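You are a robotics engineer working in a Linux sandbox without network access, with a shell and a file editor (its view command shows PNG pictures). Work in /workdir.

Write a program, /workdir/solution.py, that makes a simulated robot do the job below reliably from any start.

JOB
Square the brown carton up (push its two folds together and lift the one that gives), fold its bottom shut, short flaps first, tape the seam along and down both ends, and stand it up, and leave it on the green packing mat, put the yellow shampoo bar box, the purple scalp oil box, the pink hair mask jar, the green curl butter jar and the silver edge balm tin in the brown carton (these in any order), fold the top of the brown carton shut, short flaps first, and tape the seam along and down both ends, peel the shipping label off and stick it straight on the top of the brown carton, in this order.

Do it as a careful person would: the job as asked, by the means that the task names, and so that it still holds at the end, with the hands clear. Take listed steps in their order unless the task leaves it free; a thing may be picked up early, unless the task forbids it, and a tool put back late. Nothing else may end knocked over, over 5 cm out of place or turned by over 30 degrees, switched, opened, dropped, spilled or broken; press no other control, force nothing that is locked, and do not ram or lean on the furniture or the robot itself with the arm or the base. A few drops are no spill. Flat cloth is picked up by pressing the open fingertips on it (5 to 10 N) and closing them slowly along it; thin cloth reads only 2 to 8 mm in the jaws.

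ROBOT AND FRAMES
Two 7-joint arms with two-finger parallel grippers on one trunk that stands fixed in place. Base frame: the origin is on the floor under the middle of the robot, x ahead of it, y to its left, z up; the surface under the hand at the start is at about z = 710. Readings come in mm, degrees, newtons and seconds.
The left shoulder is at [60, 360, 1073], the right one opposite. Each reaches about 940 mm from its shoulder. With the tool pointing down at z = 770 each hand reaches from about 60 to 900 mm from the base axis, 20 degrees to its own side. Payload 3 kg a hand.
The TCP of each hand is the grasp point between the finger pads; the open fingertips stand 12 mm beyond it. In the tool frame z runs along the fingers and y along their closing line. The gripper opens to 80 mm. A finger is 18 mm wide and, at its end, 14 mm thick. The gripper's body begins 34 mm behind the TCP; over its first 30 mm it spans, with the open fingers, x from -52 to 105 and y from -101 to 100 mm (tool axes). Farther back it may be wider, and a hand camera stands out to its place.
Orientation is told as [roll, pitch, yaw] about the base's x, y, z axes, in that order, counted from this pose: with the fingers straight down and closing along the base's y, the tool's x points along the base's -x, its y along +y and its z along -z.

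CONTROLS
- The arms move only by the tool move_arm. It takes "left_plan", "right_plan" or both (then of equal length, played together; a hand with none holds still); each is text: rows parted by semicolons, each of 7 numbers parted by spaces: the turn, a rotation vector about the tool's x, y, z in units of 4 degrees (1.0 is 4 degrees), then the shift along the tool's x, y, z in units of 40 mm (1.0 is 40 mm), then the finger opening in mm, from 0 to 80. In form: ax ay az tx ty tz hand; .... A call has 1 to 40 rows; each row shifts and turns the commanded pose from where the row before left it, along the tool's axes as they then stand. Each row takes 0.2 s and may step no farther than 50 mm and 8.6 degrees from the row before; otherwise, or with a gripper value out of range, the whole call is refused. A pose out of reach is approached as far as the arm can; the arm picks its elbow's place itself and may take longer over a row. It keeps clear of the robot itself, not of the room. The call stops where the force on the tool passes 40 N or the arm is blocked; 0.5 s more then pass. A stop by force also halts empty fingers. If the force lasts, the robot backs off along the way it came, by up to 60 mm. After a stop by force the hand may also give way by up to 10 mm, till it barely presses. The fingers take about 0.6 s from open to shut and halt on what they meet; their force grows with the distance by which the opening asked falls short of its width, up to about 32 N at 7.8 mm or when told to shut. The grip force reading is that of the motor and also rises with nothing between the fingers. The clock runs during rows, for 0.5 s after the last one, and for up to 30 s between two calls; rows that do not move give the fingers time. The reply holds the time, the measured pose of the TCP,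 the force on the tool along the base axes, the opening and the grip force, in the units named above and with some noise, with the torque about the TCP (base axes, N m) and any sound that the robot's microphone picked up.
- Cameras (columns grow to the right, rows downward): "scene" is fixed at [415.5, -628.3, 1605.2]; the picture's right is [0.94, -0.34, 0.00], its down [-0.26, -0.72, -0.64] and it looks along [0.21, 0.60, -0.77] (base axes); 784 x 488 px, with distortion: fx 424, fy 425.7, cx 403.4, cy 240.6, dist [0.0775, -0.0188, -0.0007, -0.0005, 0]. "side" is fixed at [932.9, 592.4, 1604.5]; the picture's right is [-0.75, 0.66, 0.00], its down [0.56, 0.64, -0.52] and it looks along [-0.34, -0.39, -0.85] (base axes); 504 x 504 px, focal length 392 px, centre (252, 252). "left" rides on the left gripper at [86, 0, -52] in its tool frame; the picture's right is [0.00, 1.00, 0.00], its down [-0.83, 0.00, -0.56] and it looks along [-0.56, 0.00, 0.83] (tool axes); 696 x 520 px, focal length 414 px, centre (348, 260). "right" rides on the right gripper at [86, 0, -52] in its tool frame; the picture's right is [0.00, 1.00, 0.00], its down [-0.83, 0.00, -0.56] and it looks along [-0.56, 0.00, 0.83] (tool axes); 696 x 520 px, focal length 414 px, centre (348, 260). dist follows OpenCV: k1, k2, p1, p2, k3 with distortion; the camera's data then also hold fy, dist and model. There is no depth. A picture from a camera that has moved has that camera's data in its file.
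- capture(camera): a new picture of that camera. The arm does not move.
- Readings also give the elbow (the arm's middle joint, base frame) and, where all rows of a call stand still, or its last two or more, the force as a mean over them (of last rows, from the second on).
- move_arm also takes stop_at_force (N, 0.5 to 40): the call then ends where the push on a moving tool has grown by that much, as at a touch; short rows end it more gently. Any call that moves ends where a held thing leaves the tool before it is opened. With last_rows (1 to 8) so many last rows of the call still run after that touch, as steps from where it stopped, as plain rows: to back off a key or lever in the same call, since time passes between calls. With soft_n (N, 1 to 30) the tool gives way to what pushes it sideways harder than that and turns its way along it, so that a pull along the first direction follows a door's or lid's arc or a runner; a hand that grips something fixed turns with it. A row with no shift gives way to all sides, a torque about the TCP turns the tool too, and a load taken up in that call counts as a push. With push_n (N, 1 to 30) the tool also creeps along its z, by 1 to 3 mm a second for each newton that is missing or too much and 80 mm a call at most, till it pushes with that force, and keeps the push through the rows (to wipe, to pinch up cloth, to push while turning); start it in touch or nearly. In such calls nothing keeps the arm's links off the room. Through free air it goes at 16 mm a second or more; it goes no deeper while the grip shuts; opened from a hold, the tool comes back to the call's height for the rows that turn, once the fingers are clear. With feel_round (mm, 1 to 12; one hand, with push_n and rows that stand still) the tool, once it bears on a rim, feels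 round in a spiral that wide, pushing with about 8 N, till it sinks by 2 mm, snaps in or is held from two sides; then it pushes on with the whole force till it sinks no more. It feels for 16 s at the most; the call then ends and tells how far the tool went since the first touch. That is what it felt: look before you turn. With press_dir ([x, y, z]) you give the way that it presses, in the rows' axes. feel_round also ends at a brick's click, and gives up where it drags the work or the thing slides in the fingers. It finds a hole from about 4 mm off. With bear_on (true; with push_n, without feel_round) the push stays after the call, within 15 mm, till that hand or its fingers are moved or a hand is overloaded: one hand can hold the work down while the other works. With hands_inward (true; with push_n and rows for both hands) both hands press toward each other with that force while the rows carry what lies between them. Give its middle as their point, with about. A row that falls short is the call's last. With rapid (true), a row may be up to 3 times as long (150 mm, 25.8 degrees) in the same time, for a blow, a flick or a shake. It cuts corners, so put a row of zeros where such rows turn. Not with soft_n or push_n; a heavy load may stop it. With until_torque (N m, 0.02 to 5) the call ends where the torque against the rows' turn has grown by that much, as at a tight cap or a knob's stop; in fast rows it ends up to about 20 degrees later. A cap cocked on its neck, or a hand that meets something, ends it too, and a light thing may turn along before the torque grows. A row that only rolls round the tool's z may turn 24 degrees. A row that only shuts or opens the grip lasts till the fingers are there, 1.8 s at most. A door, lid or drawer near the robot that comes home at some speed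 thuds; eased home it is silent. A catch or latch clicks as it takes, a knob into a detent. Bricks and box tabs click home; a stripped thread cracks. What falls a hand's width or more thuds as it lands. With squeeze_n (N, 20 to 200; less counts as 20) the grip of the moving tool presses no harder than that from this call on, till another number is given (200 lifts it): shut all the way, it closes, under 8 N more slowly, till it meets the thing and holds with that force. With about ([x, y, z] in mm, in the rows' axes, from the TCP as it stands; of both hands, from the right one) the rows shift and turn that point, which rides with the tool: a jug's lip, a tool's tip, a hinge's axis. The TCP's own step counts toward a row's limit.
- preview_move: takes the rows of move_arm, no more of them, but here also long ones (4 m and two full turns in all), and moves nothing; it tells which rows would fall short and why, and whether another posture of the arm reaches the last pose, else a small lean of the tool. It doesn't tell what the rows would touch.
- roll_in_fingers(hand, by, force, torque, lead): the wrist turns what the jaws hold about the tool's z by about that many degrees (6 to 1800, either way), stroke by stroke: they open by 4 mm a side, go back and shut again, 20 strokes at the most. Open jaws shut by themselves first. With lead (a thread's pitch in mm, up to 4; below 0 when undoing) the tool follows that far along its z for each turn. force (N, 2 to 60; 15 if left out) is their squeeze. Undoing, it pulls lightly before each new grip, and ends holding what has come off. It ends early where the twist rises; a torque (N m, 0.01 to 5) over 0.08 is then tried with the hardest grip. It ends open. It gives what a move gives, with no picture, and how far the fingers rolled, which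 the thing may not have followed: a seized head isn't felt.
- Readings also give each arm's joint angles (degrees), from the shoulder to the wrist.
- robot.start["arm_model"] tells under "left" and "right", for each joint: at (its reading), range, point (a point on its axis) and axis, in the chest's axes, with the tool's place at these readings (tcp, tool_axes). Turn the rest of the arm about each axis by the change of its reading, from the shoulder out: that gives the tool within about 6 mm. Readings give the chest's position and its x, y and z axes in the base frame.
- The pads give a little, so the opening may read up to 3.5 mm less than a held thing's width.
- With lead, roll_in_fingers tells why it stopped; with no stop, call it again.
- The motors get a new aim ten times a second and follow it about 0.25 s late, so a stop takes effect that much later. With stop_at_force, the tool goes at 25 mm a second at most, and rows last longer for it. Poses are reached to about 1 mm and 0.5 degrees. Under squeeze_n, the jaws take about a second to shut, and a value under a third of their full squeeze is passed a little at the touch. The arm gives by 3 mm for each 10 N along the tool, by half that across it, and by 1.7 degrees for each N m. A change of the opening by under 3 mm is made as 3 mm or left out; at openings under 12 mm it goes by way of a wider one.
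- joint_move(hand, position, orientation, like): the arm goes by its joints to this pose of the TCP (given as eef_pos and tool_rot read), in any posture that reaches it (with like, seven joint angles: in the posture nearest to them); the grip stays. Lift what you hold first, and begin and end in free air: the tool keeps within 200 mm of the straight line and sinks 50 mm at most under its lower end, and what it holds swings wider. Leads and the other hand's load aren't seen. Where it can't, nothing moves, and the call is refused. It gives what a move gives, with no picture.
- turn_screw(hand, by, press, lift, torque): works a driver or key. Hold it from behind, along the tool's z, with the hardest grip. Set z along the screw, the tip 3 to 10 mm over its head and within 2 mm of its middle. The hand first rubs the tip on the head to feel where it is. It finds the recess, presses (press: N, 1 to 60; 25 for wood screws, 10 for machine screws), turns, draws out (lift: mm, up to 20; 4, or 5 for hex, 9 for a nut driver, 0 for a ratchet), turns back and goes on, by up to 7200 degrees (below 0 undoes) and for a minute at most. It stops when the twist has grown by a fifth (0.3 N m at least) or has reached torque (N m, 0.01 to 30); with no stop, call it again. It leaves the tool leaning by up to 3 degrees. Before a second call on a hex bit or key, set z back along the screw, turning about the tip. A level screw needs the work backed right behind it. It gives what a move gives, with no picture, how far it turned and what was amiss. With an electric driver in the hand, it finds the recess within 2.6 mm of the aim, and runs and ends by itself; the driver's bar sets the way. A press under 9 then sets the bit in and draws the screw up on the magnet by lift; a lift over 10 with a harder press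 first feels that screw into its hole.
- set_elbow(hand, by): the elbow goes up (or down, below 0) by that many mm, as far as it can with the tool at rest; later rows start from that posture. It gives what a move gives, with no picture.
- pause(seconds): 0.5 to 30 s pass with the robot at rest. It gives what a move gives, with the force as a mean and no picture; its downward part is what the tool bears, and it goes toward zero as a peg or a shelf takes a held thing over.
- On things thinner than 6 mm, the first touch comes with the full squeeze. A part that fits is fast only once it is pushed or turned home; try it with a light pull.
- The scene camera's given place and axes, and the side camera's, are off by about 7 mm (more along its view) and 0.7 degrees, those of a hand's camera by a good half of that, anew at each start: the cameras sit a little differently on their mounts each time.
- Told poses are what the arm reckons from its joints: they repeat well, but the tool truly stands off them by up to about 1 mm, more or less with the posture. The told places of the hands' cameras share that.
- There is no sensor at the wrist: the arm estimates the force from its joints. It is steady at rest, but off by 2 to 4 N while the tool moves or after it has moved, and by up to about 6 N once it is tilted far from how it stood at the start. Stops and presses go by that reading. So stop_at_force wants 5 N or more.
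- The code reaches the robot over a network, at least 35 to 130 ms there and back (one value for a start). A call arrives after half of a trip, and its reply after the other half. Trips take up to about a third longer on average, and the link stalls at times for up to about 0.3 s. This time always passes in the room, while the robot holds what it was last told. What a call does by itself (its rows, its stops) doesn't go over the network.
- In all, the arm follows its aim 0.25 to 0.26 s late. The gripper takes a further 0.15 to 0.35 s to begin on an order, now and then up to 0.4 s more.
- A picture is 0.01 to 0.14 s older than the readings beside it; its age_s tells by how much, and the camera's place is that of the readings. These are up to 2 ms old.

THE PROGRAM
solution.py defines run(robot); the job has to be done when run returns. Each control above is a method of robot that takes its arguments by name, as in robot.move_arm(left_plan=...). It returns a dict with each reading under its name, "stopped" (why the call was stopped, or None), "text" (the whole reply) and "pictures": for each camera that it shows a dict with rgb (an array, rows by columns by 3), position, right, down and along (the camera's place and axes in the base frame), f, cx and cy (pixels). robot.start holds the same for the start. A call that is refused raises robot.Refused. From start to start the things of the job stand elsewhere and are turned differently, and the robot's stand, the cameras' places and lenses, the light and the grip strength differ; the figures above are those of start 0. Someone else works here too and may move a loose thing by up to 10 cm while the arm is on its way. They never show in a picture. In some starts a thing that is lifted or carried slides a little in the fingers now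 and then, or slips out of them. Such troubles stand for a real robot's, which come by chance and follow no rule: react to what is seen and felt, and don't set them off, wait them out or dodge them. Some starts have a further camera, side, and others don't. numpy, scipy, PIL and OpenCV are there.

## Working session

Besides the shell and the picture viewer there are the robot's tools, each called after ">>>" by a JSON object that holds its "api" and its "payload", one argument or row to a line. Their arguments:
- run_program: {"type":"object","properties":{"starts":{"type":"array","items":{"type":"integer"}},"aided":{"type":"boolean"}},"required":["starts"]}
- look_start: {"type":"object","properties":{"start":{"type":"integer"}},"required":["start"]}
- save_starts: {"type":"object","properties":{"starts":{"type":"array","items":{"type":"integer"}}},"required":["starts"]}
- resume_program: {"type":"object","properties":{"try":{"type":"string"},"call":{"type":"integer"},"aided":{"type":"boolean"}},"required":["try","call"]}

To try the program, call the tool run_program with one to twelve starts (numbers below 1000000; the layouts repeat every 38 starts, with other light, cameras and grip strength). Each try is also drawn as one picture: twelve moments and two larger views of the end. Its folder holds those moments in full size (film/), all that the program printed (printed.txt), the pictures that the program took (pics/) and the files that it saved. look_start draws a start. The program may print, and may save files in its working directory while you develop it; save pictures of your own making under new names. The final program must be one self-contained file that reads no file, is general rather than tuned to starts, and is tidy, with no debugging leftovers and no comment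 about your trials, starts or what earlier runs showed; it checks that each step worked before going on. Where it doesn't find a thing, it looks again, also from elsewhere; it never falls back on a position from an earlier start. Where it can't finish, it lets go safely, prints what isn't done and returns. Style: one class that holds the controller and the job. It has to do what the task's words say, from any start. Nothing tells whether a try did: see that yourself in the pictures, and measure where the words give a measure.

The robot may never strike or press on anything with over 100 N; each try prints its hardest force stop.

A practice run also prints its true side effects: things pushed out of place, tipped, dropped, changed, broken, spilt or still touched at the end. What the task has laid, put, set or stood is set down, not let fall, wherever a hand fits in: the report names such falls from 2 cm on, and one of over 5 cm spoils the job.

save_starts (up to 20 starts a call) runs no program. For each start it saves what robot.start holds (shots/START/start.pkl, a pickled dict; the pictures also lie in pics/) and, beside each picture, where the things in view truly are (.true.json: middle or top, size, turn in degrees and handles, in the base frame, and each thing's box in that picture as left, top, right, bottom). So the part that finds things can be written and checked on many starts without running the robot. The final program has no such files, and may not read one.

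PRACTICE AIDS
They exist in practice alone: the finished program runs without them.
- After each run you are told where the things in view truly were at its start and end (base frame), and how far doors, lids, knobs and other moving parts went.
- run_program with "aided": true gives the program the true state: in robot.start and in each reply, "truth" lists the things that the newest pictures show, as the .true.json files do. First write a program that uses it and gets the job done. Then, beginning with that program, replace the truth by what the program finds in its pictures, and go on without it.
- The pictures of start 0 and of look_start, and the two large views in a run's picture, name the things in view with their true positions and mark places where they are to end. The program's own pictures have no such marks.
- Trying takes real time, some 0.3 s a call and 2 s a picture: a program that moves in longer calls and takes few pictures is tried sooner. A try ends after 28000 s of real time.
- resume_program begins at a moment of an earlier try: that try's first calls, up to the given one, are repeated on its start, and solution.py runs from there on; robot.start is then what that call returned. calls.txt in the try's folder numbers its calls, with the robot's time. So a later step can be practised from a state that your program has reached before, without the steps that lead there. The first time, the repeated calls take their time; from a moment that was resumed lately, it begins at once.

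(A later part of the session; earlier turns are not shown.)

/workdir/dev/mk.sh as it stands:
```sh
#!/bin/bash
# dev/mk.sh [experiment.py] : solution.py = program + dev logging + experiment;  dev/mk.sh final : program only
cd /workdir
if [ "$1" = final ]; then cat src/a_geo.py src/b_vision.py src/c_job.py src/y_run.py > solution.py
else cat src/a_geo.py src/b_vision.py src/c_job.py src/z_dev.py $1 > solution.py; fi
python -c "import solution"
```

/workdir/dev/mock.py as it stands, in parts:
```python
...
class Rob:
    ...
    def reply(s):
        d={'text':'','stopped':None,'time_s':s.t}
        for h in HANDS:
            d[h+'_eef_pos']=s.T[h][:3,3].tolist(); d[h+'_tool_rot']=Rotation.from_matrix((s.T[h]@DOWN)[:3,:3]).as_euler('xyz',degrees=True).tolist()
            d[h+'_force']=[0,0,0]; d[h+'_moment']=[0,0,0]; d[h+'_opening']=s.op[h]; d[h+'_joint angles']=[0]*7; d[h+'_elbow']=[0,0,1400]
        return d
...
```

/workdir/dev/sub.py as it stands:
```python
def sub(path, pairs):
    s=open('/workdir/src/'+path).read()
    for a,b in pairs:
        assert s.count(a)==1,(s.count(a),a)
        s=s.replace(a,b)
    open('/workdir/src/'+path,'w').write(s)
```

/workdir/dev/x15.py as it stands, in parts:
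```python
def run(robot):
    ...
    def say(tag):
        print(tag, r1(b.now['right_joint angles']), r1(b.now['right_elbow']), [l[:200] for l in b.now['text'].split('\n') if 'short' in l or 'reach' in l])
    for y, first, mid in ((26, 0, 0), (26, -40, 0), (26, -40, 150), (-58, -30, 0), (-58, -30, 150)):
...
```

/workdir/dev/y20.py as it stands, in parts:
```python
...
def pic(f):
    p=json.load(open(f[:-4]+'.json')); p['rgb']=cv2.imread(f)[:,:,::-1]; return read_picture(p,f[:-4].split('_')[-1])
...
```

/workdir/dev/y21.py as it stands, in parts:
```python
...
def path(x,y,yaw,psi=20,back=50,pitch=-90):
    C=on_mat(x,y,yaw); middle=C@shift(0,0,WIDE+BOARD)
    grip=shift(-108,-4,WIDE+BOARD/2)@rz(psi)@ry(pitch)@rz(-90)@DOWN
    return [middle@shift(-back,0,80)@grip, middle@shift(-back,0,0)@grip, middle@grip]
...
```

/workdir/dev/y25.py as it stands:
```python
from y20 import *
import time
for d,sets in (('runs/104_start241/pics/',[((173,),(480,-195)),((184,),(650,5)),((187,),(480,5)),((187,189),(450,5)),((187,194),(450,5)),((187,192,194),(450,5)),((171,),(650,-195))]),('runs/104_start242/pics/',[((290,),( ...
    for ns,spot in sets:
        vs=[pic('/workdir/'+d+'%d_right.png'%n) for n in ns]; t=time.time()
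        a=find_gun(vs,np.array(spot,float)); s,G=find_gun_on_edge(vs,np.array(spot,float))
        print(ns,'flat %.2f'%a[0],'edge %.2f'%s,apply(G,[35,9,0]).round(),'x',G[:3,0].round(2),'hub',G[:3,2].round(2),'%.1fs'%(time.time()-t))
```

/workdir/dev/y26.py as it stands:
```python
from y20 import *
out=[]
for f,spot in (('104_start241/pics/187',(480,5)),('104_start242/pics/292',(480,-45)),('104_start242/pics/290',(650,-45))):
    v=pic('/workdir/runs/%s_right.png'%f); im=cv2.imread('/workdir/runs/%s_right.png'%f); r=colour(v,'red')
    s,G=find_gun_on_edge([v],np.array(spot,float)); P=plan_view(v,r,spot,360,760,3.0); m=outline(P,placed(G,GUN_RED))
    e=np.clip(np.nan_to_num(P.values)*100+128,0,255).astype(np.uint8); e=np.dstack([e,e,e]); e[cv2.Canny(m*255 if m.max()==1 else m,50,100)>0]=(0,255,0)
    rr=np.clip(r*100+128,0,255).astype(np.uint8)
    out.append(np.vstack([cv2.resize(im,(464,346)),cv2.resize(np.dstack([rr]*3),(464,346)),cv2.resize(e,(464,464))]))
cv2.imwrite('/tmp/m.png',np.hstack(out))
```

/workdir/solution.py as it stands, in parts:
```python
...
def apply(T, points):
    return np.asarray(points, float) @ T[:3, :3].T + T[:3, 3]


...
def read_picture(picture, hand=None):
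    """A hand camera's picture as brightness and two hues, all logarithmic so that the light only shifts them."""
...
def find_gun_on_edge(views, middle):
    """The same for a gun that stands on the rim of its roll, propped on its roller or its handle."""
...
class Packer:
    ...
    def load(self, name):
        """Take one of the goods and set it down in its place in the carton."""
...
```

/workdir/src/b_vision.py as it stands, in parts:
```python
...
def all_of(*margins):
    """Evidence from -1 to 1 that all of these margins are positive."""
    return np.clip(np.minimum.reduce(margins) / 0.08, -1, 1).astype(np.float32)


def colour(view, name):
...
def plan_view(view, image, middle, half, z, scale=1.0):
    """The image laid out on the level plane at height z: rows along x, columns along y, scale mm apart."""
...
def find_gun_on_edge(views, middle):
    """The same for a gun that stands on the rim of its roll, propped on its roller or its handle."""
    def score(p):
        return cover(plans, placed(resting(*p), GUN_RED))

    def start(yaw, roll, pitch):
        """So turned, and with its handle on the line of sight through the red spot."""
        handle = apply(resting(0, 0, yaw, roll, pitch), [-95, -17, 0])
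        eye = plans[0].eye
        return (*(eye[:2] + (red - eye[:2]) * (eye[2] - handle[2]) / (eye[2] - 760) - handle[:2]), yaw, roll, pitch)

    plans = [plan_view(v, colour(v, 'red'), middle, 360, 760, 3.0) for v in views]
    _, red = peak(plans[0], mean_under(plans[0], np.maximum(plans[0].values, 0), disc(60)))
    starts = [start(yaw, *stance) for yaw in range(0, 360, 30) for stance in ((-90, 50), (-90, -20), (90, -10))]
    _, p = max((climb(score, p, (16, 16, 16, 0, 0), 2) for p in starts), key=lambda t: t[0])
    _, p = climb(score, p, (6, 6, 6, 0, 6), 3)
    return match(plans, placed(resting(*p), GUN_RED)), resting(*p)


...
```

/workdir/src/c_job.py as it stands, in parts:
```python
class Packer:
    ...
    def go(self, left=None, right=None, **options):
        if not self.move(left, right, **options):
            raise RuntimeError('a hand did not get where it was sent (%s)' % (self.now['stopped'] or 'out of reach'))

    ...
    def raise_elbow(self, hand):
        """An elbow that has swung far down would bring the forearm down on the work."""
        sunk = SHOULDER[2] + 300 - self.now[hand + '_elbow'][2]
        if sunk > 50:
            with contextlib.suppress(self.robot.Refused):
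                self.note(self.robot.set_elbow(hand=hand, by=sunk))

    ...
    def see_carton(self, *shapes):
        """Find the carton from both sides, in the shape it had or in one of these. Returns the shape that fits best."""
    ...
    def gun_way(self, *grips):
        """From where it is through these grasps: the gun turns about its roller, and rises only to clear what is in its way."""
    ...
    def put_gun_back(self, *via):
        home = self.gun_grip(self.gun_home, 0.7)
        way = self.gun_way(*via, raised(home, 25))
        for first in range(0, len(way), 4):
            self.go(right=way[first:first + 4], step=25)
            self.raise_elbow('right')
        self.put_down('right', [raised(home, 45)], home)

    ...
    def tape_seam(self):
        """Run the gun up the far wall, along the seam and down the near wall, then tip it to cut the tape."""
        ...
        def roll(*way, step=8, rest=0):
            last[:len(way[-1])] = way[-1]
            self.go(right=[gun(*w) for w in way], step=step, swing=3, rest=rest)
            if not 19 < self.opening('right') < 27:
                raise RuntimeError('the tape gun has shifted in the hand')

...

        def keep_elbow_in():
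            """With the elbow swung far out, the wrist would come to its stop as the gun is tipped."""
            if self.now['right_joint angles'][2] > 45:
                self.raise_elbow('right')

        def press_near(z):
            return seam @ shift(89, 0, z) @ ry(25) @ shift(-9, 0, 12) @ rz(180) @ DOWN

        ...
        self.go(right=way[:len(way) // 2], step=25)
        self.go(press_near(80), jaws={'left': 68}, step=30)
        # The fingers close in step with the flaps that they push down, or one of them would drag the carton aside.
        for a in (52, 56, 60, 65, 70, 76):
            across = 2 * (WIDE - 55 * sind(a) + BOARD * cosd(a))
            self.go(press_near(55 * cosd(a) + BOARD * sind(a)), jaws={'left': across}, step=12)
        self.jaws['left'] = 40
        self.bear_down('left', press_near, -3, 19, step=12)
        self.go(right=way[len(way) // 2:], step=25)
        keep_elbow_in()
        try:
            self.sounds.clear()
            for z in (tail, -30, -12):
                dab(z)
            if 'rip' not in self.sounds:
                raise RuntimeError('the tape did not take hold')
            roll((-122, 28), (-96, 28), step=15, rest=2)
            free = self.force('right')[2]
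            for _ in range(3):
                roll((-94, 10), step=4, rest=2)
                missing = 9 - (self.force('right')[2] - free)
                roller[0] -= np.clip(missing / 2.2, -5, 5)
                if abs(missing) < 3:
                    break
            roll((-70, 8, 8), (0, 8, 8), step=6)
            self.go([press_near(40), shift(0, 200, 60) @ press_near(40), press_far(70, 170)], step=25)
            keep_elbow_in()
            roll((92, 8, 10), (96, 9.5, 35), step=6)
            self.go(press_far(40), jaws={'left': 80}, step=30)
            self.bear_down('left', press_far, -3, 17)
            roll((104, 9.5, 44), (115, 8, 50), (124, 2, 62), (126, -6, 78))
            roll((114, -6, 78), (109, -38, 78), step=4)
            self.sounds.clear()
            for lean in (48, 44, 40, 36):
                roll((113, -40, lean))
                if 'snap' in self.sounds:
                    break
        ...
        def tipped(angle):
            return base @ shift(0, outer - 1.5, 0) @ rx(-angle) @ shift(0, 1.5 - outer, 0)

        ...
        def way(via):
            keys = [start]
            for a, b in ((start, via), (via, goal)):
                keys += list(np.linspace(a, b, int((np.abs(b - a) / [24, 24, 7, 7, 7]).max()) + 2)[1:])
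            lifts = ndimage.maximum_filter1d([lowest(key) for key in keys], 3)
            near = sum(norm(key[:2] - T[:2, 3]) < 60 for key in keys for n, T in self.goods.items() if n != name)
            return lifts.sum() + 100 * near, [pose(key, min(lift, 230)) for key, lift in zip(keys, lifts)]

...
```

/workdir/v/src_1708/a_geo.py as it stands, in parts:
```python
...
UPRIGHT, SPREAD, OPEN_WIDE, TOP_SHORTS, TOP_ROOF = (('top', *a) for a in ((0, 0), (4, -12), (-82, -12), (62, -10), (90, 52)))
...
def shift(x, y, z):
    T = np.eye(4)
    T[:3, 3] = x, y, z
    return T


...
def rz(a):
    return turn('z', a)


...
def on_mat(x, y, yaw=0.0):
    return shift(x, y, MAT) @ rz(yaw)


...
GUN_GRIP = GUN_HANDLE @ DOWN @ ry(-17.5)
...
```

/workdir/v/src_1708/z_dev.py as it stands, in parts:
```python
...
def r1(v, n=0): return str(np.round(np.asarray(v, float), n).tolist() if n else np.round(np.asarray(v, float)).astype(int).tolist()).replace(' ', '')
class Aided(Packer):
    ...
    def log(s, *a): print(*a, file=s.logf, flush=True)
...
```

View /tmp/m.png

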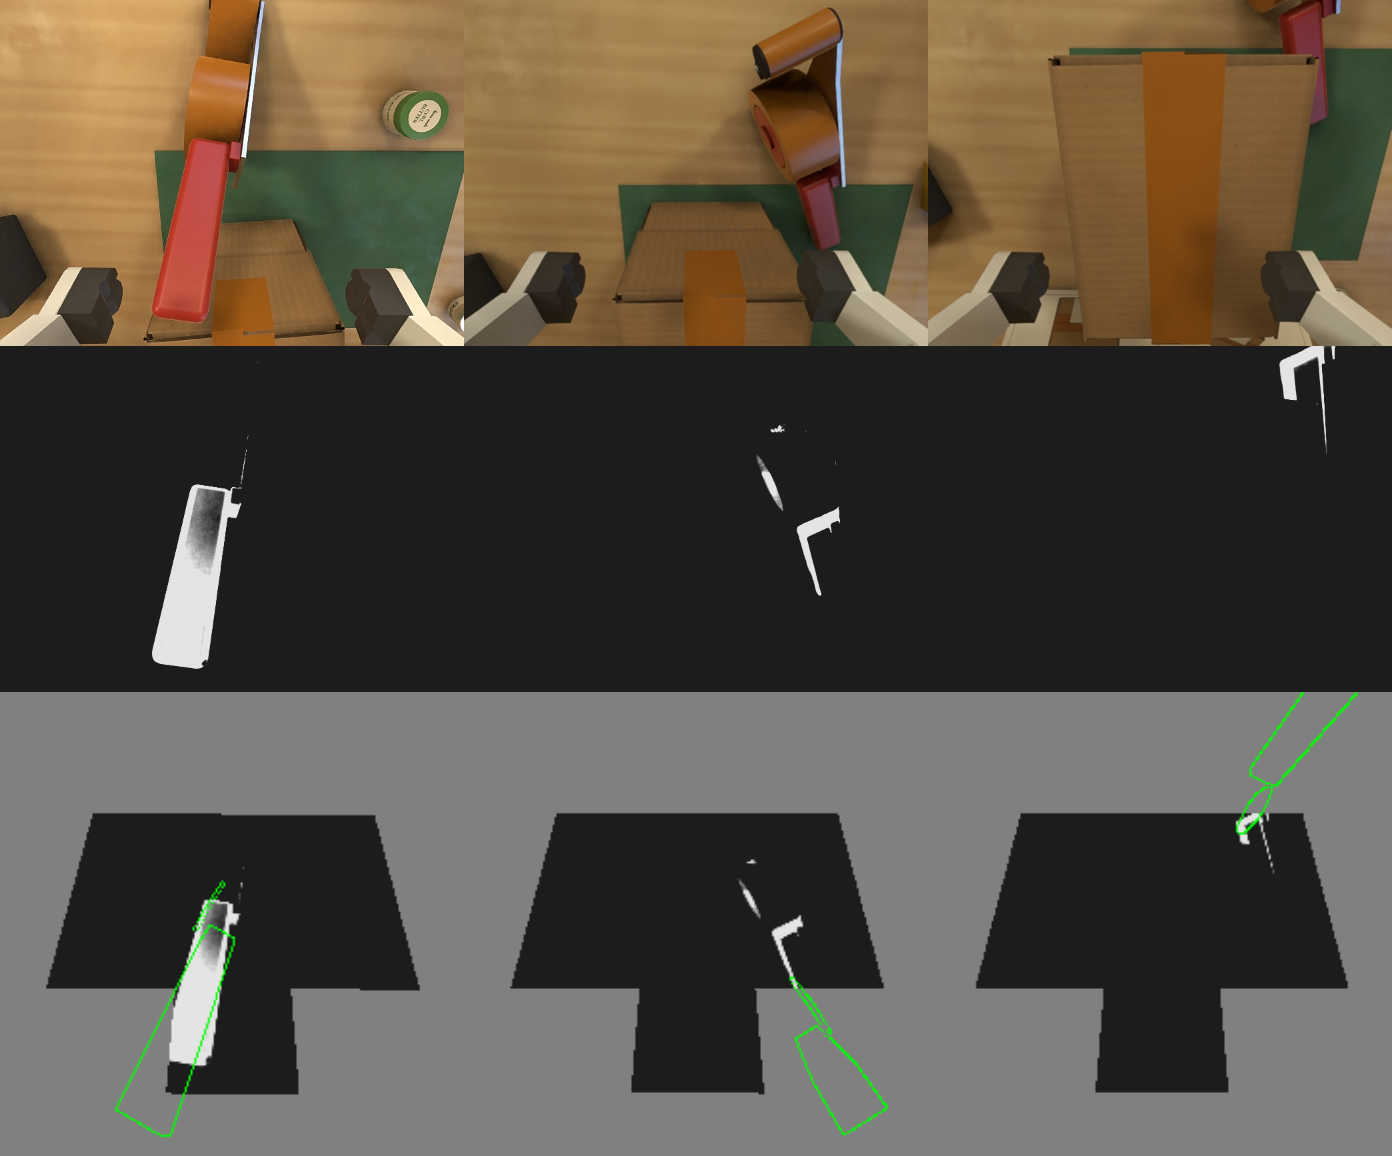

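```bash
cd /workdir && python - <<'E'
import sys; sys.path.insert(0,'dev')
from y20 import *
for f,pts in (('104_start242/pics/292',[(535,330),(530,300),(520,180),(400,420),(330,420)]),('104_start242/pics/290',[(585,150),(565,60)]),('104_start241/pics/187',[(315,260)])):
    v=pic('/workdir/runs/%s_right.png'%f); print([(round(float(v.warmth[y,x]),2),round(float(v.tint[y,x]),2)) for x,y in pts])
from sub import sub
sub('b_vision.py',[("""    plans = [plan_view(v, colour(v, 'red'), middle, 360, 760, 3.0) for v in views]
""","""    # The gloss takes much of the colour from the face of the handle that is then turned up.
    plans = [plan_view(v, all_of(-0.25 - v.tint, v.warmth - 0.35), middle, 360, 760, 3.0) for v in views]
    for plan in plans:
        plan.values[plan.values == 0] = -0.15
"""),("(6, 6, 6, 0, 6), 3)","(6, 6, 6, 4, 6), 3)")])
E
dev/mk.sh final; cd dev; python y25.py; sed -i "s/r=colour(v,'red')/r=all_of(-0.25-v.tint,v.warmth-0.35)/" y26.py; python y26.py
```

```text
[(0.52, -0.82), (0.49, -0.84), (1.46, 0.38), (1.75, 0.6), (1.25, 0.29)]
[(0.36, -0.88), (0.7, -1.07)]
[(0.85, -0.92)]
(173,) flat 0.29 edge 0.24 [418.  -3. 765.] x [-0.63  0.11 -0.77] hub [-0.17 -0.99 -0.01] 1.2s
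(184,) flat 0.10 edge 0.08 [ 429. -212.  771.] x [-0.27 -0.88  0.39] hub [ 0.95 -0.32 -0.07] 1.3s
(187,) flat 0.47 edge 0.79 [423.   3. 767.] x [-0.59  0.23 -0.77] hub [-0.41 -0.91  0.04] 1.7s
(187, 189) flat 0.53 edge 0.62 [419. -21. 767.] x [-0.63  0.01 -0.77] hub [-0.03 -1.    0.01] 3.6s
(187, 194) flat 0.07 edge 0.76 [419. -15. 768.] x [-0.63  0.07 -0.77] hub [-0.19 -0.98  0.06] 3.4s
(187, 192, 194) flat 0.44 edge 0.81 [422.  -3. 766.] x [-0.61  0.16 -0.77] hub [-0.26 -0.97  0.01] 6.3s
(171,) flat 0.00 edge 0.00 [ 359. -639.  764.] x [0.63 0.7  0.34] hub [-0.74  0.67  0.  ] 1.1s
(290,) flat 0.03 edge 0.17 [334. 119. 770.] x [-0.94  0.    0.34] hub [-0.12 -0.93 -0.34] 1.7s
(292,) flat -0.29 edge 0.58 [427.  57. 789.] x [-0.77 -0.43  0.47] hub [ 0.37 -0.9  -0.22] 1.5s
(292, 290) flat 0.00 edge 0.18 [411.  46. 799.] x [-0.73 -0.42  0.53] hub [ 0.43 -0.89 -0.12] 3.2s
(279,) flat 0.00 edge 0.00 [398. 173. 765.] x [ 0.02 -0.64 -0.77] hub [1.   0.03 0.  ] 1.7s
```

View /tmp/m.png

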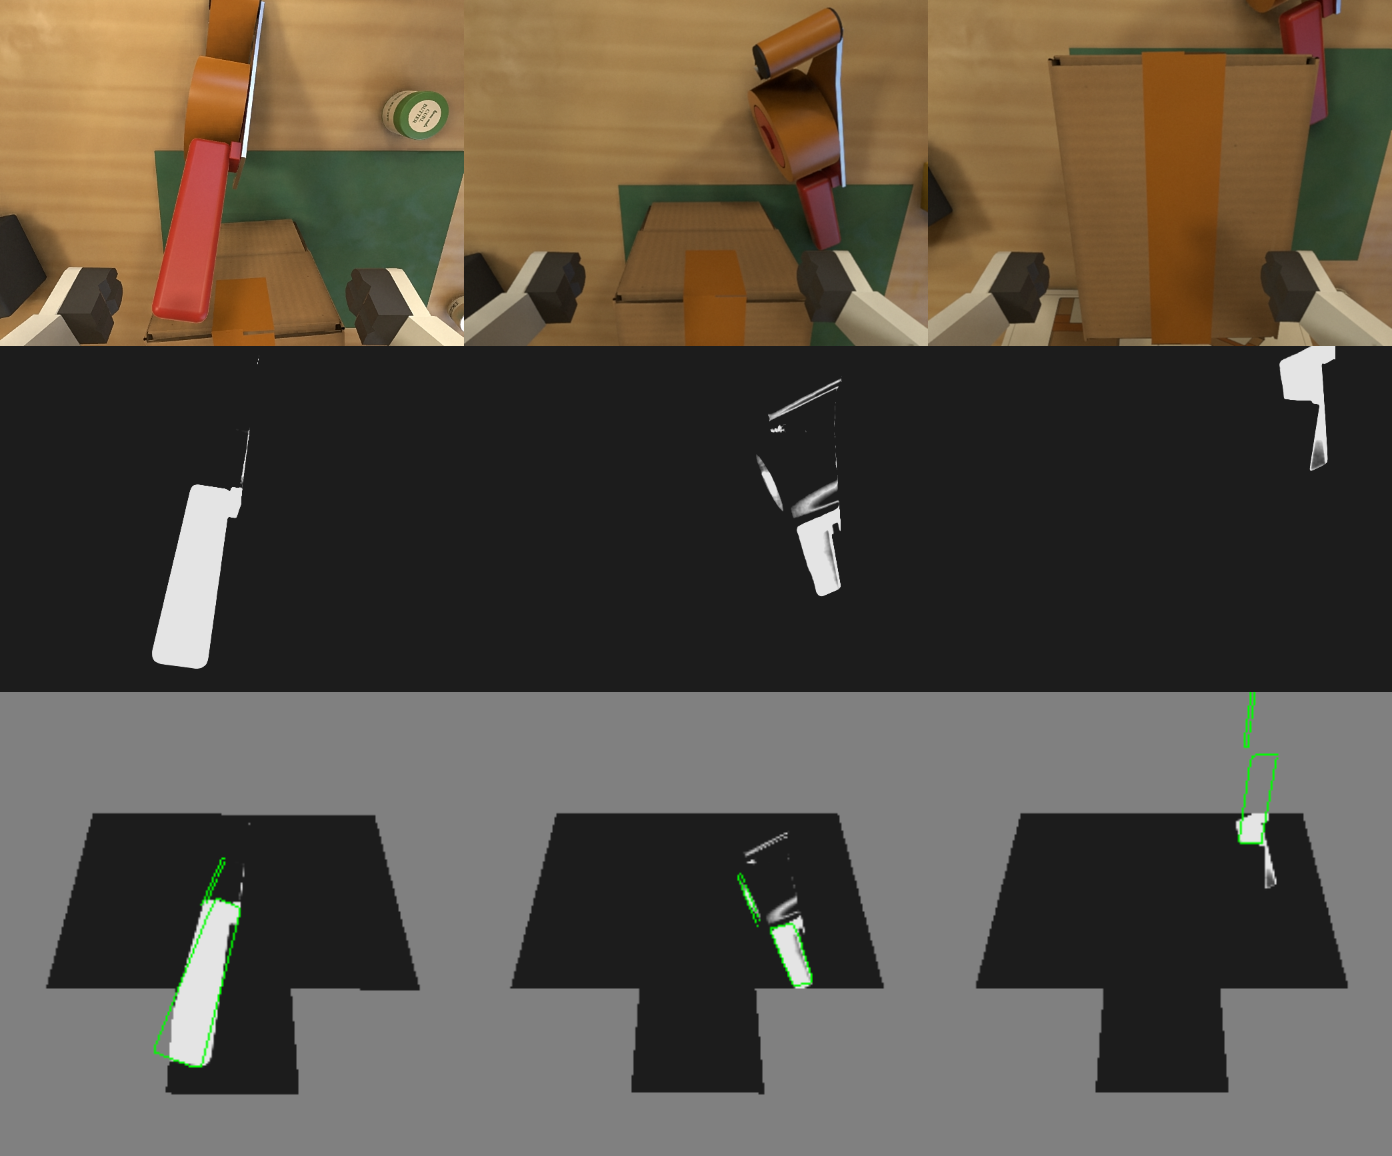

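```bash
cd /workdir && cat > dev/x16.py <<'E'
class Loud(Aided):
    provoke = False
    def note(s, reply):
        super().note(reply)
        s.log('      R', r1(reply['right_joint angles']), r1(reply['right_elbow']))
    def take_gun(s):
        super().take_gun()
        if s.provoke: s.go(right=s.gun_way(shift(75, 0, 40) @ s.gun_home @ GUN_GRIP), step=25)
def run(robot):
    b = Loud(robot)
    try:
        if robot.start['time_s'] > 500:
            b.mat = np.array([610., 5.]); b.carton = on_mat(609, -56, 180); b.shape = TOP_ROOF; b.label = shift(503, -446, 785) @ rz(11); b.gun = shift(566, -275, 739) @ rz(-1)
            b.provoke = True
            b.see_carton(); b.tape_seam()
        else:
            b.mat = np.array([610., 105.]); b.carton = on_mat(669, 25, 7); b.shape = ('bottom', 90, 90); b.label = shift(590, -347, 785) @ rz(12); b.gun_home = shift(629, -190, 739); b.gun = shift(480, 5, 739)
            b.take_gun(); b.put_gun_back()
    except RuntimeError as e:
        print(e)
E
dev/mk.sh dev/x16.py
```

```text
(no output)
```

>>> {"api": "resume_program", "payload": {
  "try": "102_start272",
  "call": 341
}}

```text
start 272: the program ran to its end; ended at 754 s after 59 calls; force stops 0; side effects: none; picture: runs/107_start272/film.png
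truly, at the start (base frame, mm): brown carton middle [487.0, -74.0, 714.0], turned 135.0 degrees; green packing mat top [610.0, 5.0, 712.0], turned -90.0 degrees; yellow shampoo bar box middle [410.0, 311.0, 725.0], turned -150.0 degrees; brown carton inside top [517.0, -43.0, 791.0], turned 135.0 degrees; purple scalp oil box middle [760.0, 350.0, 727.0], turned -71.0 degrees; pink hair mask jar middle [712.0, 249.0, 731.0], turned -4.0 degrees; green curl butter jar middle [621.0, 451.0, 731.0], turned -30.0 degrees; silver edge balm tin middle [534.0, 428.0, 724.0], turned -2.0 degrees; shipping label middle [503.0, -446.0, 785.0], turned -79.0 degrees; red tape gun middle [566.0, -275.0, 739.0], turned -1.0 degrees; brown carton left wall middle [508.0, -95.0, 721.0], turned to 2.0 degrees (shut 90.0, open 0.0); brown carton left bottom flap middle [568.0, -36.0, 722.0], turned to 0.0 degrees (shut 90.0, open 0.0); brown carton left top flap middle [447.0, -155.0, 720.0], turned to 0.0 degrees (shut 90.0, open 0.0); brown carton front bottom flap middle [550.0, -11.0, 715.0], turned to 0.0 degrees (shut 90.0, open 0.0); brown carton front top flap middle [424.0, -136.0, 713.0], turned to 0.1 degrees (shut 90.0, open 0.0); label feeder middle [529.0, -441.0, 747.0], turned -79.0 degrees
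truly, at the end (base frame, mm): brown carton middle [613.0, -134.0, 764.0], turned -180.0 degrees; green packing mat top [610.0, 5.0, 712.0], turned -90.0 degrees; shipping label middle [503.0, -446.0, 785.0], turned -79.0 degrees; red tape gun middle [566.0, -280.0, 739.0], turned -3.0 degrees; label feeder middle [529.0, -441.0, 747.0], turned -79.0 degrees; brown carton front top flap middle [612.0, -96.0, 815.0], turned to 90.3 degrees (shut 90.0, open 0.0); brown carton back top flap middle [605.0, -19.0, 815.0], turned to 90.3 degrees (shut 90.0, open 0.0); brown carton back wall middle [605.0, 20.0, 764.0], turned to 92.6 degrees (shut 90.0, open 0.0); brown carton right top flap middle [540.0, -56.0, 811.0], turned to 90.0 degrees (shut 90.0, open 0.0); brown carton right wall middle [502.0, -58.0, 764.0], turned to 87.4 degrees (shut 90.0, open 0.0); brown carton left top flap middle [678.0, -58.0, 811.0], turned to 90.0 degrees (shut 90.0, open 0.0); brown carton left wall middle [716.0, -56.0, 764.0], turned to 87.4 degrees (shut 90.0, open 0.0); carton leaflet middle [924.0, 32.0, 843.0], turned -84.0 degrees
truly, parts that move: brown carton left wall turns from 90 (shut) to 0 (open) degrees: 2 at the start, 2 to 87.4 on the way, 87.4 at the end; brown carton left bottom flap turns from 90 (shut) to 0 (open) degrees: 0 at the start, 0 to 0 on the way, 0 at the end; brown carton left top flap turns from 90 (shut) to 0 (open) degrees: 0 at the start, 0 to 90 on the way, 90 at the end; brown carton front bottom flap turns from 90 (shut) to 0 (open) degrees: 0 at the start, 0 to 0 on the way, 0 at the end; brown carton front top flap turns from 90 (shut) to 0 (open) degrees: 0.1 at the start, 0.1 to 90.3 on the way, 90.3 at the end; brown carton back top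 flap turns from 90 (shut) to 0 (open) degrees: 51.1 at the start, 51.1 to 90.3 on the way, 90.3 at the end; brown carton back wall turns from 90 (shut) to 0 (open) degrees: 92.6 at the start, 92.6 to 92.6 on the way, 92.6 at the end; brown carton right top flap turns from 90 (shut) to 0 (open) degrees: 88.7 at the start, 88.7 to 90 on the way, 90 at the end
```

```bash
cd /workdir; grep -v "^LOOK\|^SEEK" $(ls -d runs/*_start272 | tail -1)/log.txt | python -c "
import sys,re
for l in sys.stdin:
    if l.startswith('      R'): print('   ',l.strip())
    elif l.startswith('      '): pass
    else:
        p=l.split('|'); print(' '.join(p[0].split()[:3]), p[1].split(' C')[0][:70].strip() if len(p)>1 else '', 'SHORT' if 'short' in l else '', end='')
" | awk 'NR>12' | grep -v "dab\|bear_down" | tail -42; sed -n 127,131p runs/104_start241/calls.txt
```

```text
672 #17 tape_seam:1484 [777,-209,934] F[-5,1,-3] M-0.21 o21.8     R [-32,63,47,75,34,69,66] [352,-474,1164]
673 #18 tape_seam:1484 [777,-209,934] F[-5,1,-3] M-0.21 o21.8     R [-32,63,47,75,34,69,66] [352,-474,1164]
674 #19 tape_seam:1484 [777,-209,934] F[-5,1,-3] M-0.22 o21.8     R [-32,63,47,75,34,69,66] [352,-474,1164]
676 #20 tape_seam:1484 [777,-209,934] F[-5,1,-3] M-0.21 o21.8     R [-32,63,47,75,34,69,66] [352,-474,1164]
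677 #21 tape_seam:1484 [777,-209,934] F[-5,1,-3] M-0.24 o21.8     R [-32,63,47,75,34,69,66] [352,-474,1164]
684 #24 tape_seam:1487 [774,-40,957] F[-5,0,-3] M-0.05 o21.8     R [-19,64,50,74,36,56,71] [371,-400,1163]
686 #25 raise_elbow:893 [774,-40,957] F[-5,0,-2] M-0.11 o21.8  right hand out of reach, appro     R [1,54,17,71,66,69,61] [361,-333,1197]
694 #35 tape_seam:1495 [735,-44,1024] F[-4,0,-3] M-0.1 o21.8     R [0,40,17,84,70,69,61] [323,-339,1265]
696 #36 tape_seam:1498 [733,-44,1007] F[-4,1,-1] M-0.24 o21.8     R [0,41,17,85,70,69,59] [327,-339,1260]
698 #37 tape_seam:1498 [733,-44,1007] F[-4,1,5] M-0.17 o21.8  heard: rip     R [0,41,17,85,70,69,59] [327,-339,1260]
702 #38 tape_seam:1503 [616,-54,1010] F[-3,1,11] M-0.37 o21.8  heard: rip, rip, rip, rip     R [-5,21,20,115,81,64,39] [248,-346,1340]
707 #39 tape_seam:1504 [616,-54,1010] F[-5,1,12] M-0.41 o21.8     R [-5,21,20,115,81,64,39] [248,-346,1340]
714 #40 tape_seam:1506 [437,-70,992] F[-6,2,2] M-0.63 o22.1  heard: rip, rip, rip     R [-4,-5,24,152,105,67,-4] [111,-331,1394]
716 #41 tape_seam:1507 [437,-71,992] F[-7,0,4] M-0.64 o22.1     R [-4,-5,23,152,105,67,-4] [110,-331,1394]
724 #44 tape_seam:1509 [314,-81,880] F[-5,2,-3] M0.32 o21.8     R [-3,13,22,168,121,82,-80] [207,-336,1364]
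728 #45 tape_seam:1510 [327,-79,848] F[-13,1,-2] M0.6 o22.8  heard: rip, rip     R [-3,23,20,162,118,82,-84] [255,-341,1334]
730 #46 tape_seam:1513 [384,-74,920] F[-7,1,-4] M0.11 o22.8  heard: snap, rip     R [-3,3,23,160,114,70,-34] [154,-332,1384]
732 #47 tape_seam:1520 [352,-77,939] F[-5,1,-4] M0.1 o22.4     R [-1,-6,24,166,117,71,-30] [102,-327,1395]
735 #48 tape_seam:1521 [352,-77,940] F[-5,1,-4] M0.12 o22.4     R [-1,-6,24,166,117,71,-30] [101,-326,1395]
737 #49 put_gun_back:1416 [351,-113,908] F[-4,0,-4] M0.04 o22.1     R [-2,-8,25,166,106,59,-30] [91,-327,1396]
738 #50 put_gun_back:1416 [347,-153,887] F[-4,1,-4] M0.07 o22.1  heard: snap     R [-2,-11,26,166,96,47,-28] [74,-324,1397]
739 #51 put_gun_back:1416 [378,-191,894] F[-4,1,-4] M-0.08 o22.1     R [-5,-12,26,164,82,41,-24] [69,-325,1398]
741 #52 put_gun_back:1416 [410,-234,846] F[-3,0,-4] M0.1 o22.1     R [-7,0,25,159,78,26,-36] [140,-335,1389]
744 #53 put_gun_back:1416 [468,-255,814] F[-2,0,-4] M0.25 o21.8     R [4,13,16,154,45,2,-14] [206,-327,1363]
746 #54 put_gun_back:1416 [532,-292,785] F[-1,0,-4] M0.51 o21.8     R [49,29,-30,147,24,-4,0] [233,-223,1314]
748 #55 raise_elbow:893 [532,-292,784] F[0,1,-3] M0.31 o21.8  right hand out of reach, approa     R [27,25,-23,141,-66,2,73] [255,-299,1328]
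749 #56 put_down:905 [531,-292,762] F[-1,0,-3] M0.54 o21.8     R [28,30,-25,138,-74,0,82] [272,-287,1310]
750 #57 put_down:906 [531,-292,747] F[-1,0,-2] M0.38 o21.8  stopped in row 5 (right hand):     R [31,34,-29,135,-79,-3,89] [282,-271,1296]
752 #58 put_down:907 [532,-291,748] F[-2,0,1] M-0.05 o52.0     R [30,33,-27,135,-77,-2,87] [281,-274,1297]
754 #59 put_down:908 [536,-292,785] F[-2,0,0] M0.13 o52.0     R [22,24,-18,140,-65,5,71] [256,-308,1329]
127 251.8 s move_arm
128 253.1 s move_arm
129 257.5 s move_arm
130 257.6 s capture
131 257.7 s capture
```

>>> {"api": "resume_program", "payload": {
  "try": "104_start241",
  "call": 129
}}

```text
start 241: the program ran to its end; ended at 461 s after 96 calls; force stops 0; side effects: none; picture: runs/108_start241/film.png
truly, at the start (base frame, mm): brown carton middle [595.0, 131.0, 714.0], turned -77.0 degrees; green packing mat top [610.0, 105.0, 712.0], turned -90.0 degrees; yellow shampoo bar box middle [468.0, 506.0, 725.0], turned 125.0 degrees; brown carton inside top [551.0, 121.0, 790.0], turned -77.0 degrees; purple scalp oil box middle [585.0, 529.0, 727.0], turned 18.0 degrees; pink hair mask jar middle [539.0, 407.0, 731.0], turned -39.0 degrees; green curl butter jar middle [417.0, 211.0, 731.0], turned -25.0 degrees; silver edge balm tin middle [713.0, 361.0, 724.0], turned 4.0 degrees; shipping label middle [590.0, -347.0, 785.0], turned -78.0 degrees; brown carton back bottom flap middle [543.0, -35.0, 723.0], turned to 0.0 degrees (shut 90.0, open 0.0); brown carton right bottom flap middle [554.0, -63.0, 716.0], turned to -0.0 degrees (shut 90.0, open 0.0); brown carton back wall middle [629.0, -15.0, 723.0], turned to 178.0 degrees (shut 90.0, open 0.0); red tape gun middle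 [629.0, -190.0, 739.0], turned 0.0 degrees; brown carton back top flap middle [716.0, 6.0, 723.0], turned to 0.0 degrees (shut 90.0, open 0.0); brown carton right top flap middle [719.0, -24.0, 716.0], turned to -0.0 degrees (shut 90.0, open 0.0); brown carton front bottom flap middle [508.0, 111.0, 714.0], turned to 0.0 degrees (shut 90.0, open 0.0)
truly, at the end (base frame, mm): brown carton middle [678.0, -51.0, 838.0], turned 7.0 degrees; green packing mat top [610.0, 105.0, 712.0], turned -90.0 degrees; yellow shampoo bar box middle [468.0, 506.0, 725.0], turned 125.0 degrees; brown carton inside top [669.0, 25.0, 883.0], turned 7.0 degrees; purple scalp oil box middle [585.0, 529.0, 727.0], turned 18.0 degrees; pink hair mask jar middle [539.0, 407.0, 731.0], turned -39.0 degrees; green curl butter jar middle [417.0, 211.0, 731.0], turned -25.0 degrees; silver edge balm tin middle [713.0, 361.0, 724.0], turned 4.0 degrees; shipping label middle [590.0, -347.0, 785.0], turned -78.0 degrees; brown carton front bottom flap middle [674.0, -13.0, 889.0], turned to 90.5 degrees (shut 90.0, open 0.0); brown carton right bottom flap middle [740.0, 35.0, 884.0], turned to 91.4 degrees (shut 90.0, open 0.0); brown carton back bottom flap middle [671.0, 65.0, 889.0], turned to 90.3 degrees (shut 90.0, open 0.0); brown carton left bottom flap middle [604.0, 16.0, 884.0], turned to 91.9 degrees (shut 90.0, open 0.0); brown carton right wall middle [778.0, 38.0, 838.0], turned to 87.5 degrees (shut 90.0, open 0.0); brown carton left wall middle [566.0, 13.0, 838.0], turned to 87.5 degrees (shut 90.0, open 0.0); brown carton back wall middle [666.0, 102.0, 838.0], turned to 92.5 degrees (shut 90.0, open 0.0)
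truly, parts that move: brown carton back bottom flap turns from 90 (shut) to 0 (open) degrees: 0 at the start, -1.6 to 90.3 on the way, 90.3 at the end; brown carton right bottom flap turns from 90 (shut) to 0 (open) degrees: -0 at the start, -0 to 153.2 on the way, 91.4 at the end; brown carton back wall turns from 90 (shut) to 0 (open) degrees: 178 at the start, 45 to 178 on the way, 92.5 at the end; brown carton back top flap turns from 90 (shut) to 0 (open) degrees: 0 at the start, -0.2 to 1 on the way, 1 at the end; brown carton right top flap turns from 90 (shut) to 0 (open) degrees: -0 at the start, -0 to -0 on the way, -0 at the end; brown carton front bottom flap turns from 90 (shut) to 0 (open) degrees: 0 at the start, -0.4 to 90.5 on the way, 90.5 at the end; brown carton left bottom flap turns from 90 (shut) to 0 (open) degrees: 0 at the start, 0 to 152 on the way, 91.9 at the end; brown carton left wall turns from 90 (shut) to 0 (open) degrees: 2 at the start, 2 to 135 on the way, 87.5 at the end
318 the tape gun is nowhere to be seen ('see_gun', 1084)
Interrupted, as the tape gun is nowhere to be seen.
387 the tape gun is nowhere to be seen ('see_gun', 1084)
Interrupted, as the tape gun is nowhere to be seen.
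456 the tape gun is nowhere to be seen ('see_gun', 1084)
Interrupted, as the tape gun is nowhere to be seen.
the tape gun is nowhere to be seen
```

```bash
cd /workdir; d=$(ls -d runs/*_start241 | tail -1); python -c "
import sys,re
for l in open('$d/log.txt'):
    if l.startswith('      '): pass
    elif '|' not in l: print(l.strip()[:170])
    else:
        p=l.split('|'); print(' '.join(p[0].split()[:3]), p[1][:150].strip())
" | tail -45; cp $d/film.png /tmp/m.png
```

```text
304 #24 seek:1066 [386,63,985] F[-2,-2,-2] M-0.16 o79.9
309 #26 seek:1066 [346,-57,985] F[-1,0,-2] M0.07 o79.9
318 #28 seek:1056 [682,-41,986] F[-1,1,-1] M-0.02 o79.9
TROUBLE the tape gun is nowhere to be seen [('grab', 1377), ('gun_lies_flat', 1359), ('see_gun', 1084)]
321 #30 draw_clear:912 [682,-41,986] F[-1,1,-1] M-0.07 o79.9
322 #31 draw_clear:920 [682,-41,986] F[-1,1,-1] M-0.08 o79.9
323 #32 draw_clear:921 [690,-40,1015] F[-2,0,-1] M0.01 o79.9
325 #33 seek:1056 [449,5,985] F[-2,2,-1] M-0.16 o79.9
328 #35 seek:1066 [384,68,985] F[-2,1,-3] M-0.17 o79.9
334 #37 seek:1066 [344,-53,985] F[-2,0,-1] M-0.1 o79.9
343 #39 seek:1056 [618,-196,986] F[-2,1,-2] M0.0 o79.9
346 #41 seek:1056 [448,-195,986] F[-3,0,-1] M-0.23 o79.9
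350 #43 seek:1056 [740,-202,986] F[-1,-1,-1] M-0.07 o79.9
354 #45 seek:1056 [618,-375,986] F[-2,0,-3] M0.01 o79.9
357 #47 seek:1056 [448,-374,986] F[-2,0,-1] M-0.06 o79.9
361 #49 seek:1056 [757,-376,987] F[-2,0,-1] M-0.03 o79.9
365 #51 seek:1056 [618,5,985] F[-1,2,-1] M-0.07 o79.9
368 #53 seek:1056 [449,5,986] F[-1,1,-3] M-0.11 o79.9
371 #55 seek:1066 [384,66,985] F[-2,0,-2] M-0.11 o79.9
378 #57 seek:1066 [344,-53,986] F[-2,1,-1] M-0.19 o79.9
387 #59 seek:1056 [681,-41,986] F[-3,0,-2] M-0.43 o79.9
TROUBLE the tape gun is nowhere to be seen [('grab', 1377), ('gun_lies_flat', 1359), ('see_gun', 1084)]
390 #61 draw_clear:912 [681,-41,986] F[-3,0,-2] M-0.4 o79.9
391 #62 draw_clear:920 [681,-41,986] F[-3,0,-2] M-0.39 o79.9
392 #63 draw_clear:921 [690,-41,1014] F[-2,1,-2] M-0.1 o79.9
394 #64 seek:1056 [448,5,985] F[-2,0,-1] M-0.15 o79.9
397 #66 seek:1066 [386,68,985] F[0,3,-3] M0.05 o79.9
403 #68 seek:1066 [346,-52,986] F[-2,0,-3] M0.01 o79.9
412 #70 seek:1056 [617,-196,986] F[-1,0,-1] M-0.01 o79.9
414 #71 by_joints:885 [620,-195,985] F[-2,2,-2] M-0.13 o79.9
417 #73 seek:1056 [450,-196,984] F[-4,1,-2] M-0.34 o79.9
421 #75 seek:1056 [742,-201,986] F[-2,1,0] M-0.28 o79.9
424 #77 seek:1056 [621,-376,985] F[-2,2,-3] M-0.18 o79.9
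426 #79 seek:1056 [450,-376,985] F[0,1,-1] M0.0 o79.9
430 #81 seek:1056 [760,-375,986] F[-2,1,-2] M-0.2 o79.9
434 #83 seek:1056 [620,4,985] F[-3,1,0] M-0.33 o79.9
437 #85 seek:1056 [450,4,985] F[-3,-1,-4] M-0.11 o79.9
438 #86 by_joints:885 [450,6,985] F[-2,1,-3] M-0.24 o79.9
441 #88 seek:1066 [383,62,986] F[-2,1,1] M-0.23 o79.9
447 #90 seek:1066 [342,-58,984] F[0,1,-2] M0.22 o79.9
456 #92 seek:1056 [683,-41,984] F[-4,0,-1] M-0.34 o79.9
TROUBLE the tape gun is nowhere to be seen [('grab', 1377), ('gun_lies_flat', 1359), ('see_gun', 1084)]
459 #94 draw_clear:912 [683,-41,984] F[-4,0,-1] M-0.35 o79.9
460 #95 draw_clear:920 [683,-41,984] F[-4,0,-1] M-0.32 o79.9
461 #96 draw_clear:921 [691,-41,1013] F[-2,-1,-3] M-0.13 o79.9
```

View /tmp/m.png

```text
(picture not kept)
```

```bash
cd /workdir; d=$(ls -d runs/*_start241 | tail -1); cat > dev/y27.py <<E
import sys,glob,pickle; sys.path.insert(0,'/workdir')
from solution import *
fs=sorted(glob.glob('/workdir/$d/0*_right.png'))[:3]
def pic(f):
    p=pickle.load(open(f[:-4]+'.pkl','rb'))['pic']; p['rgb']=cv2.imread(f)[:,:,::-1]; return read_picture(p,'right')
V=[pic(f) for f in fs]; print(fs)
for ix in ((0,),(1,),(2,),(0,1),(0,2),(0,1,2)):
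    vs=[V[i] for i in ix]; spot=np.array([435.,0]); s,G=find_gun_on_edge(vs,spot)
    print(ix,'edge %.2f'%s,apply(G,[35,9,0]).round(),'x',G[:3,0].round(2),'hub',G[:3,2].round(2))
cv2.imwrite('/tmp/m.png',np.hstack([cv2.resize(cv2.imread(f),(464,346)) for f in fs]))
E
timeout 60 python dev/y27.py
```

```text
['/workdir/runs/108_start241/001_seek_right.png', '/workdir/runs/108_start241/002_seek_right.png', '/workdir/runs/108_start241/003_seek_right.png']
(0,) edge 0.85 [418.  -8. 771.] x [-0.6   0.13 -0.79] hub [-0.27 -0.96  0.05]
(1,) edge 0.43 [422.  17. 770.] x [-0.73  0.57  0.39] hub [-0.62 -0.79 -0.01]
(2,) edge 0.29 [422.   0. 766.] x [-0.61  0.19 -0.77] hub [-0.23 -0.97 -0.06]
(0, 1) edge 0.36 [419.  -9. 768.] x [-0.63  0.14 -0.77] hub [-0.33 -0.94  0.1 ]
(0, 2) edge 0.54 [423.  -2. 766.] x [-0.62  0.16 -0.77] hub [-0.21 -0.98 -0.03]
(0, 1, 2) edge 0.30 [421.  -1. 764.] x [-0.64  0.18 -0.75] hub [-0.26 -0.97 -0.01]
```

View /tmp/m.png

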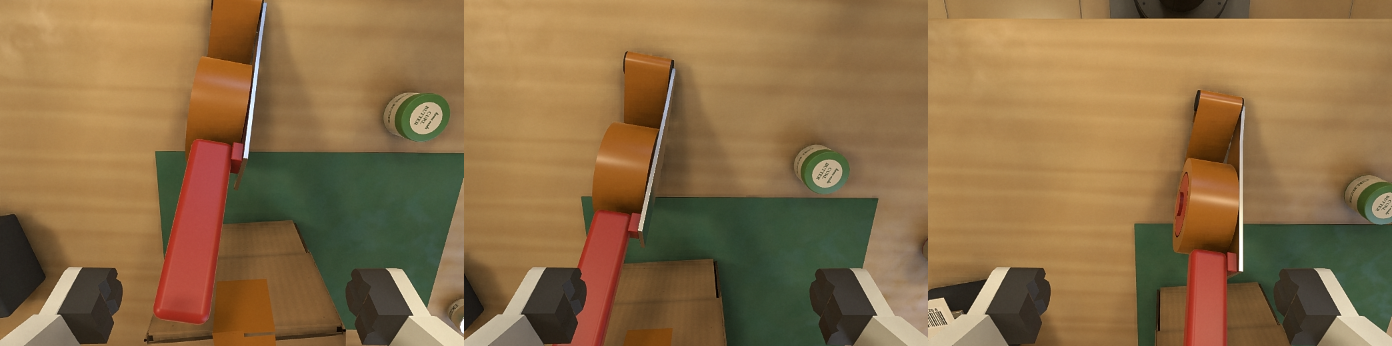

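```bash
cd /workdir && mkdir -p v/src_1813_edge && cp src/*.py v/src_1813_edge/ && cp v/src_1708/b_vision.py v/src_1708/c_job.py src/ && python - <<'E'
import sys; sys.path.insert(0,'dev')
from sub import sub
sub('c_job.py',[("""        self.go(right=way[len(way) // 2:], step=25)
""","""        self.go(right=way[len(way) // 2:], step=25)
        keep_elbow_in()
"""),("""            roll((92, 8, 10), (96, 9.5, 35), step=6)
""","""            keep_elbow_in()
            roll((92, 8, 10), (96, 9.5, 35), step=6)
"""),("""        def press_near(z):
""","""        def keep_elbow_in():
            \"\"\"With the elbow swung far out, the wrist would come to its stop as the gun is tipped.\"\"\"
            if self.now['right_joint angles'][2] > 45:
                self.raise_elbow('right')

        def press_near(z):
""")])
E
dev/mk.sh final; diff v/src_1708/solution.py solution.py; grep -c "Aided\|pickle" solution.py
```

```text
1413a1414,1418
>         def keep_elbow_in():
>             """With the elbow swung far out, the wrist would come to its stop as the gun is tipped."""
>             if self.now['right_joint angles'][2] > 45:
>                 self.raise_elbow('right')
> 
1437a1443
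>         keep_elbow_in()
1453a1460
>             keep_elbow_in()
0
```

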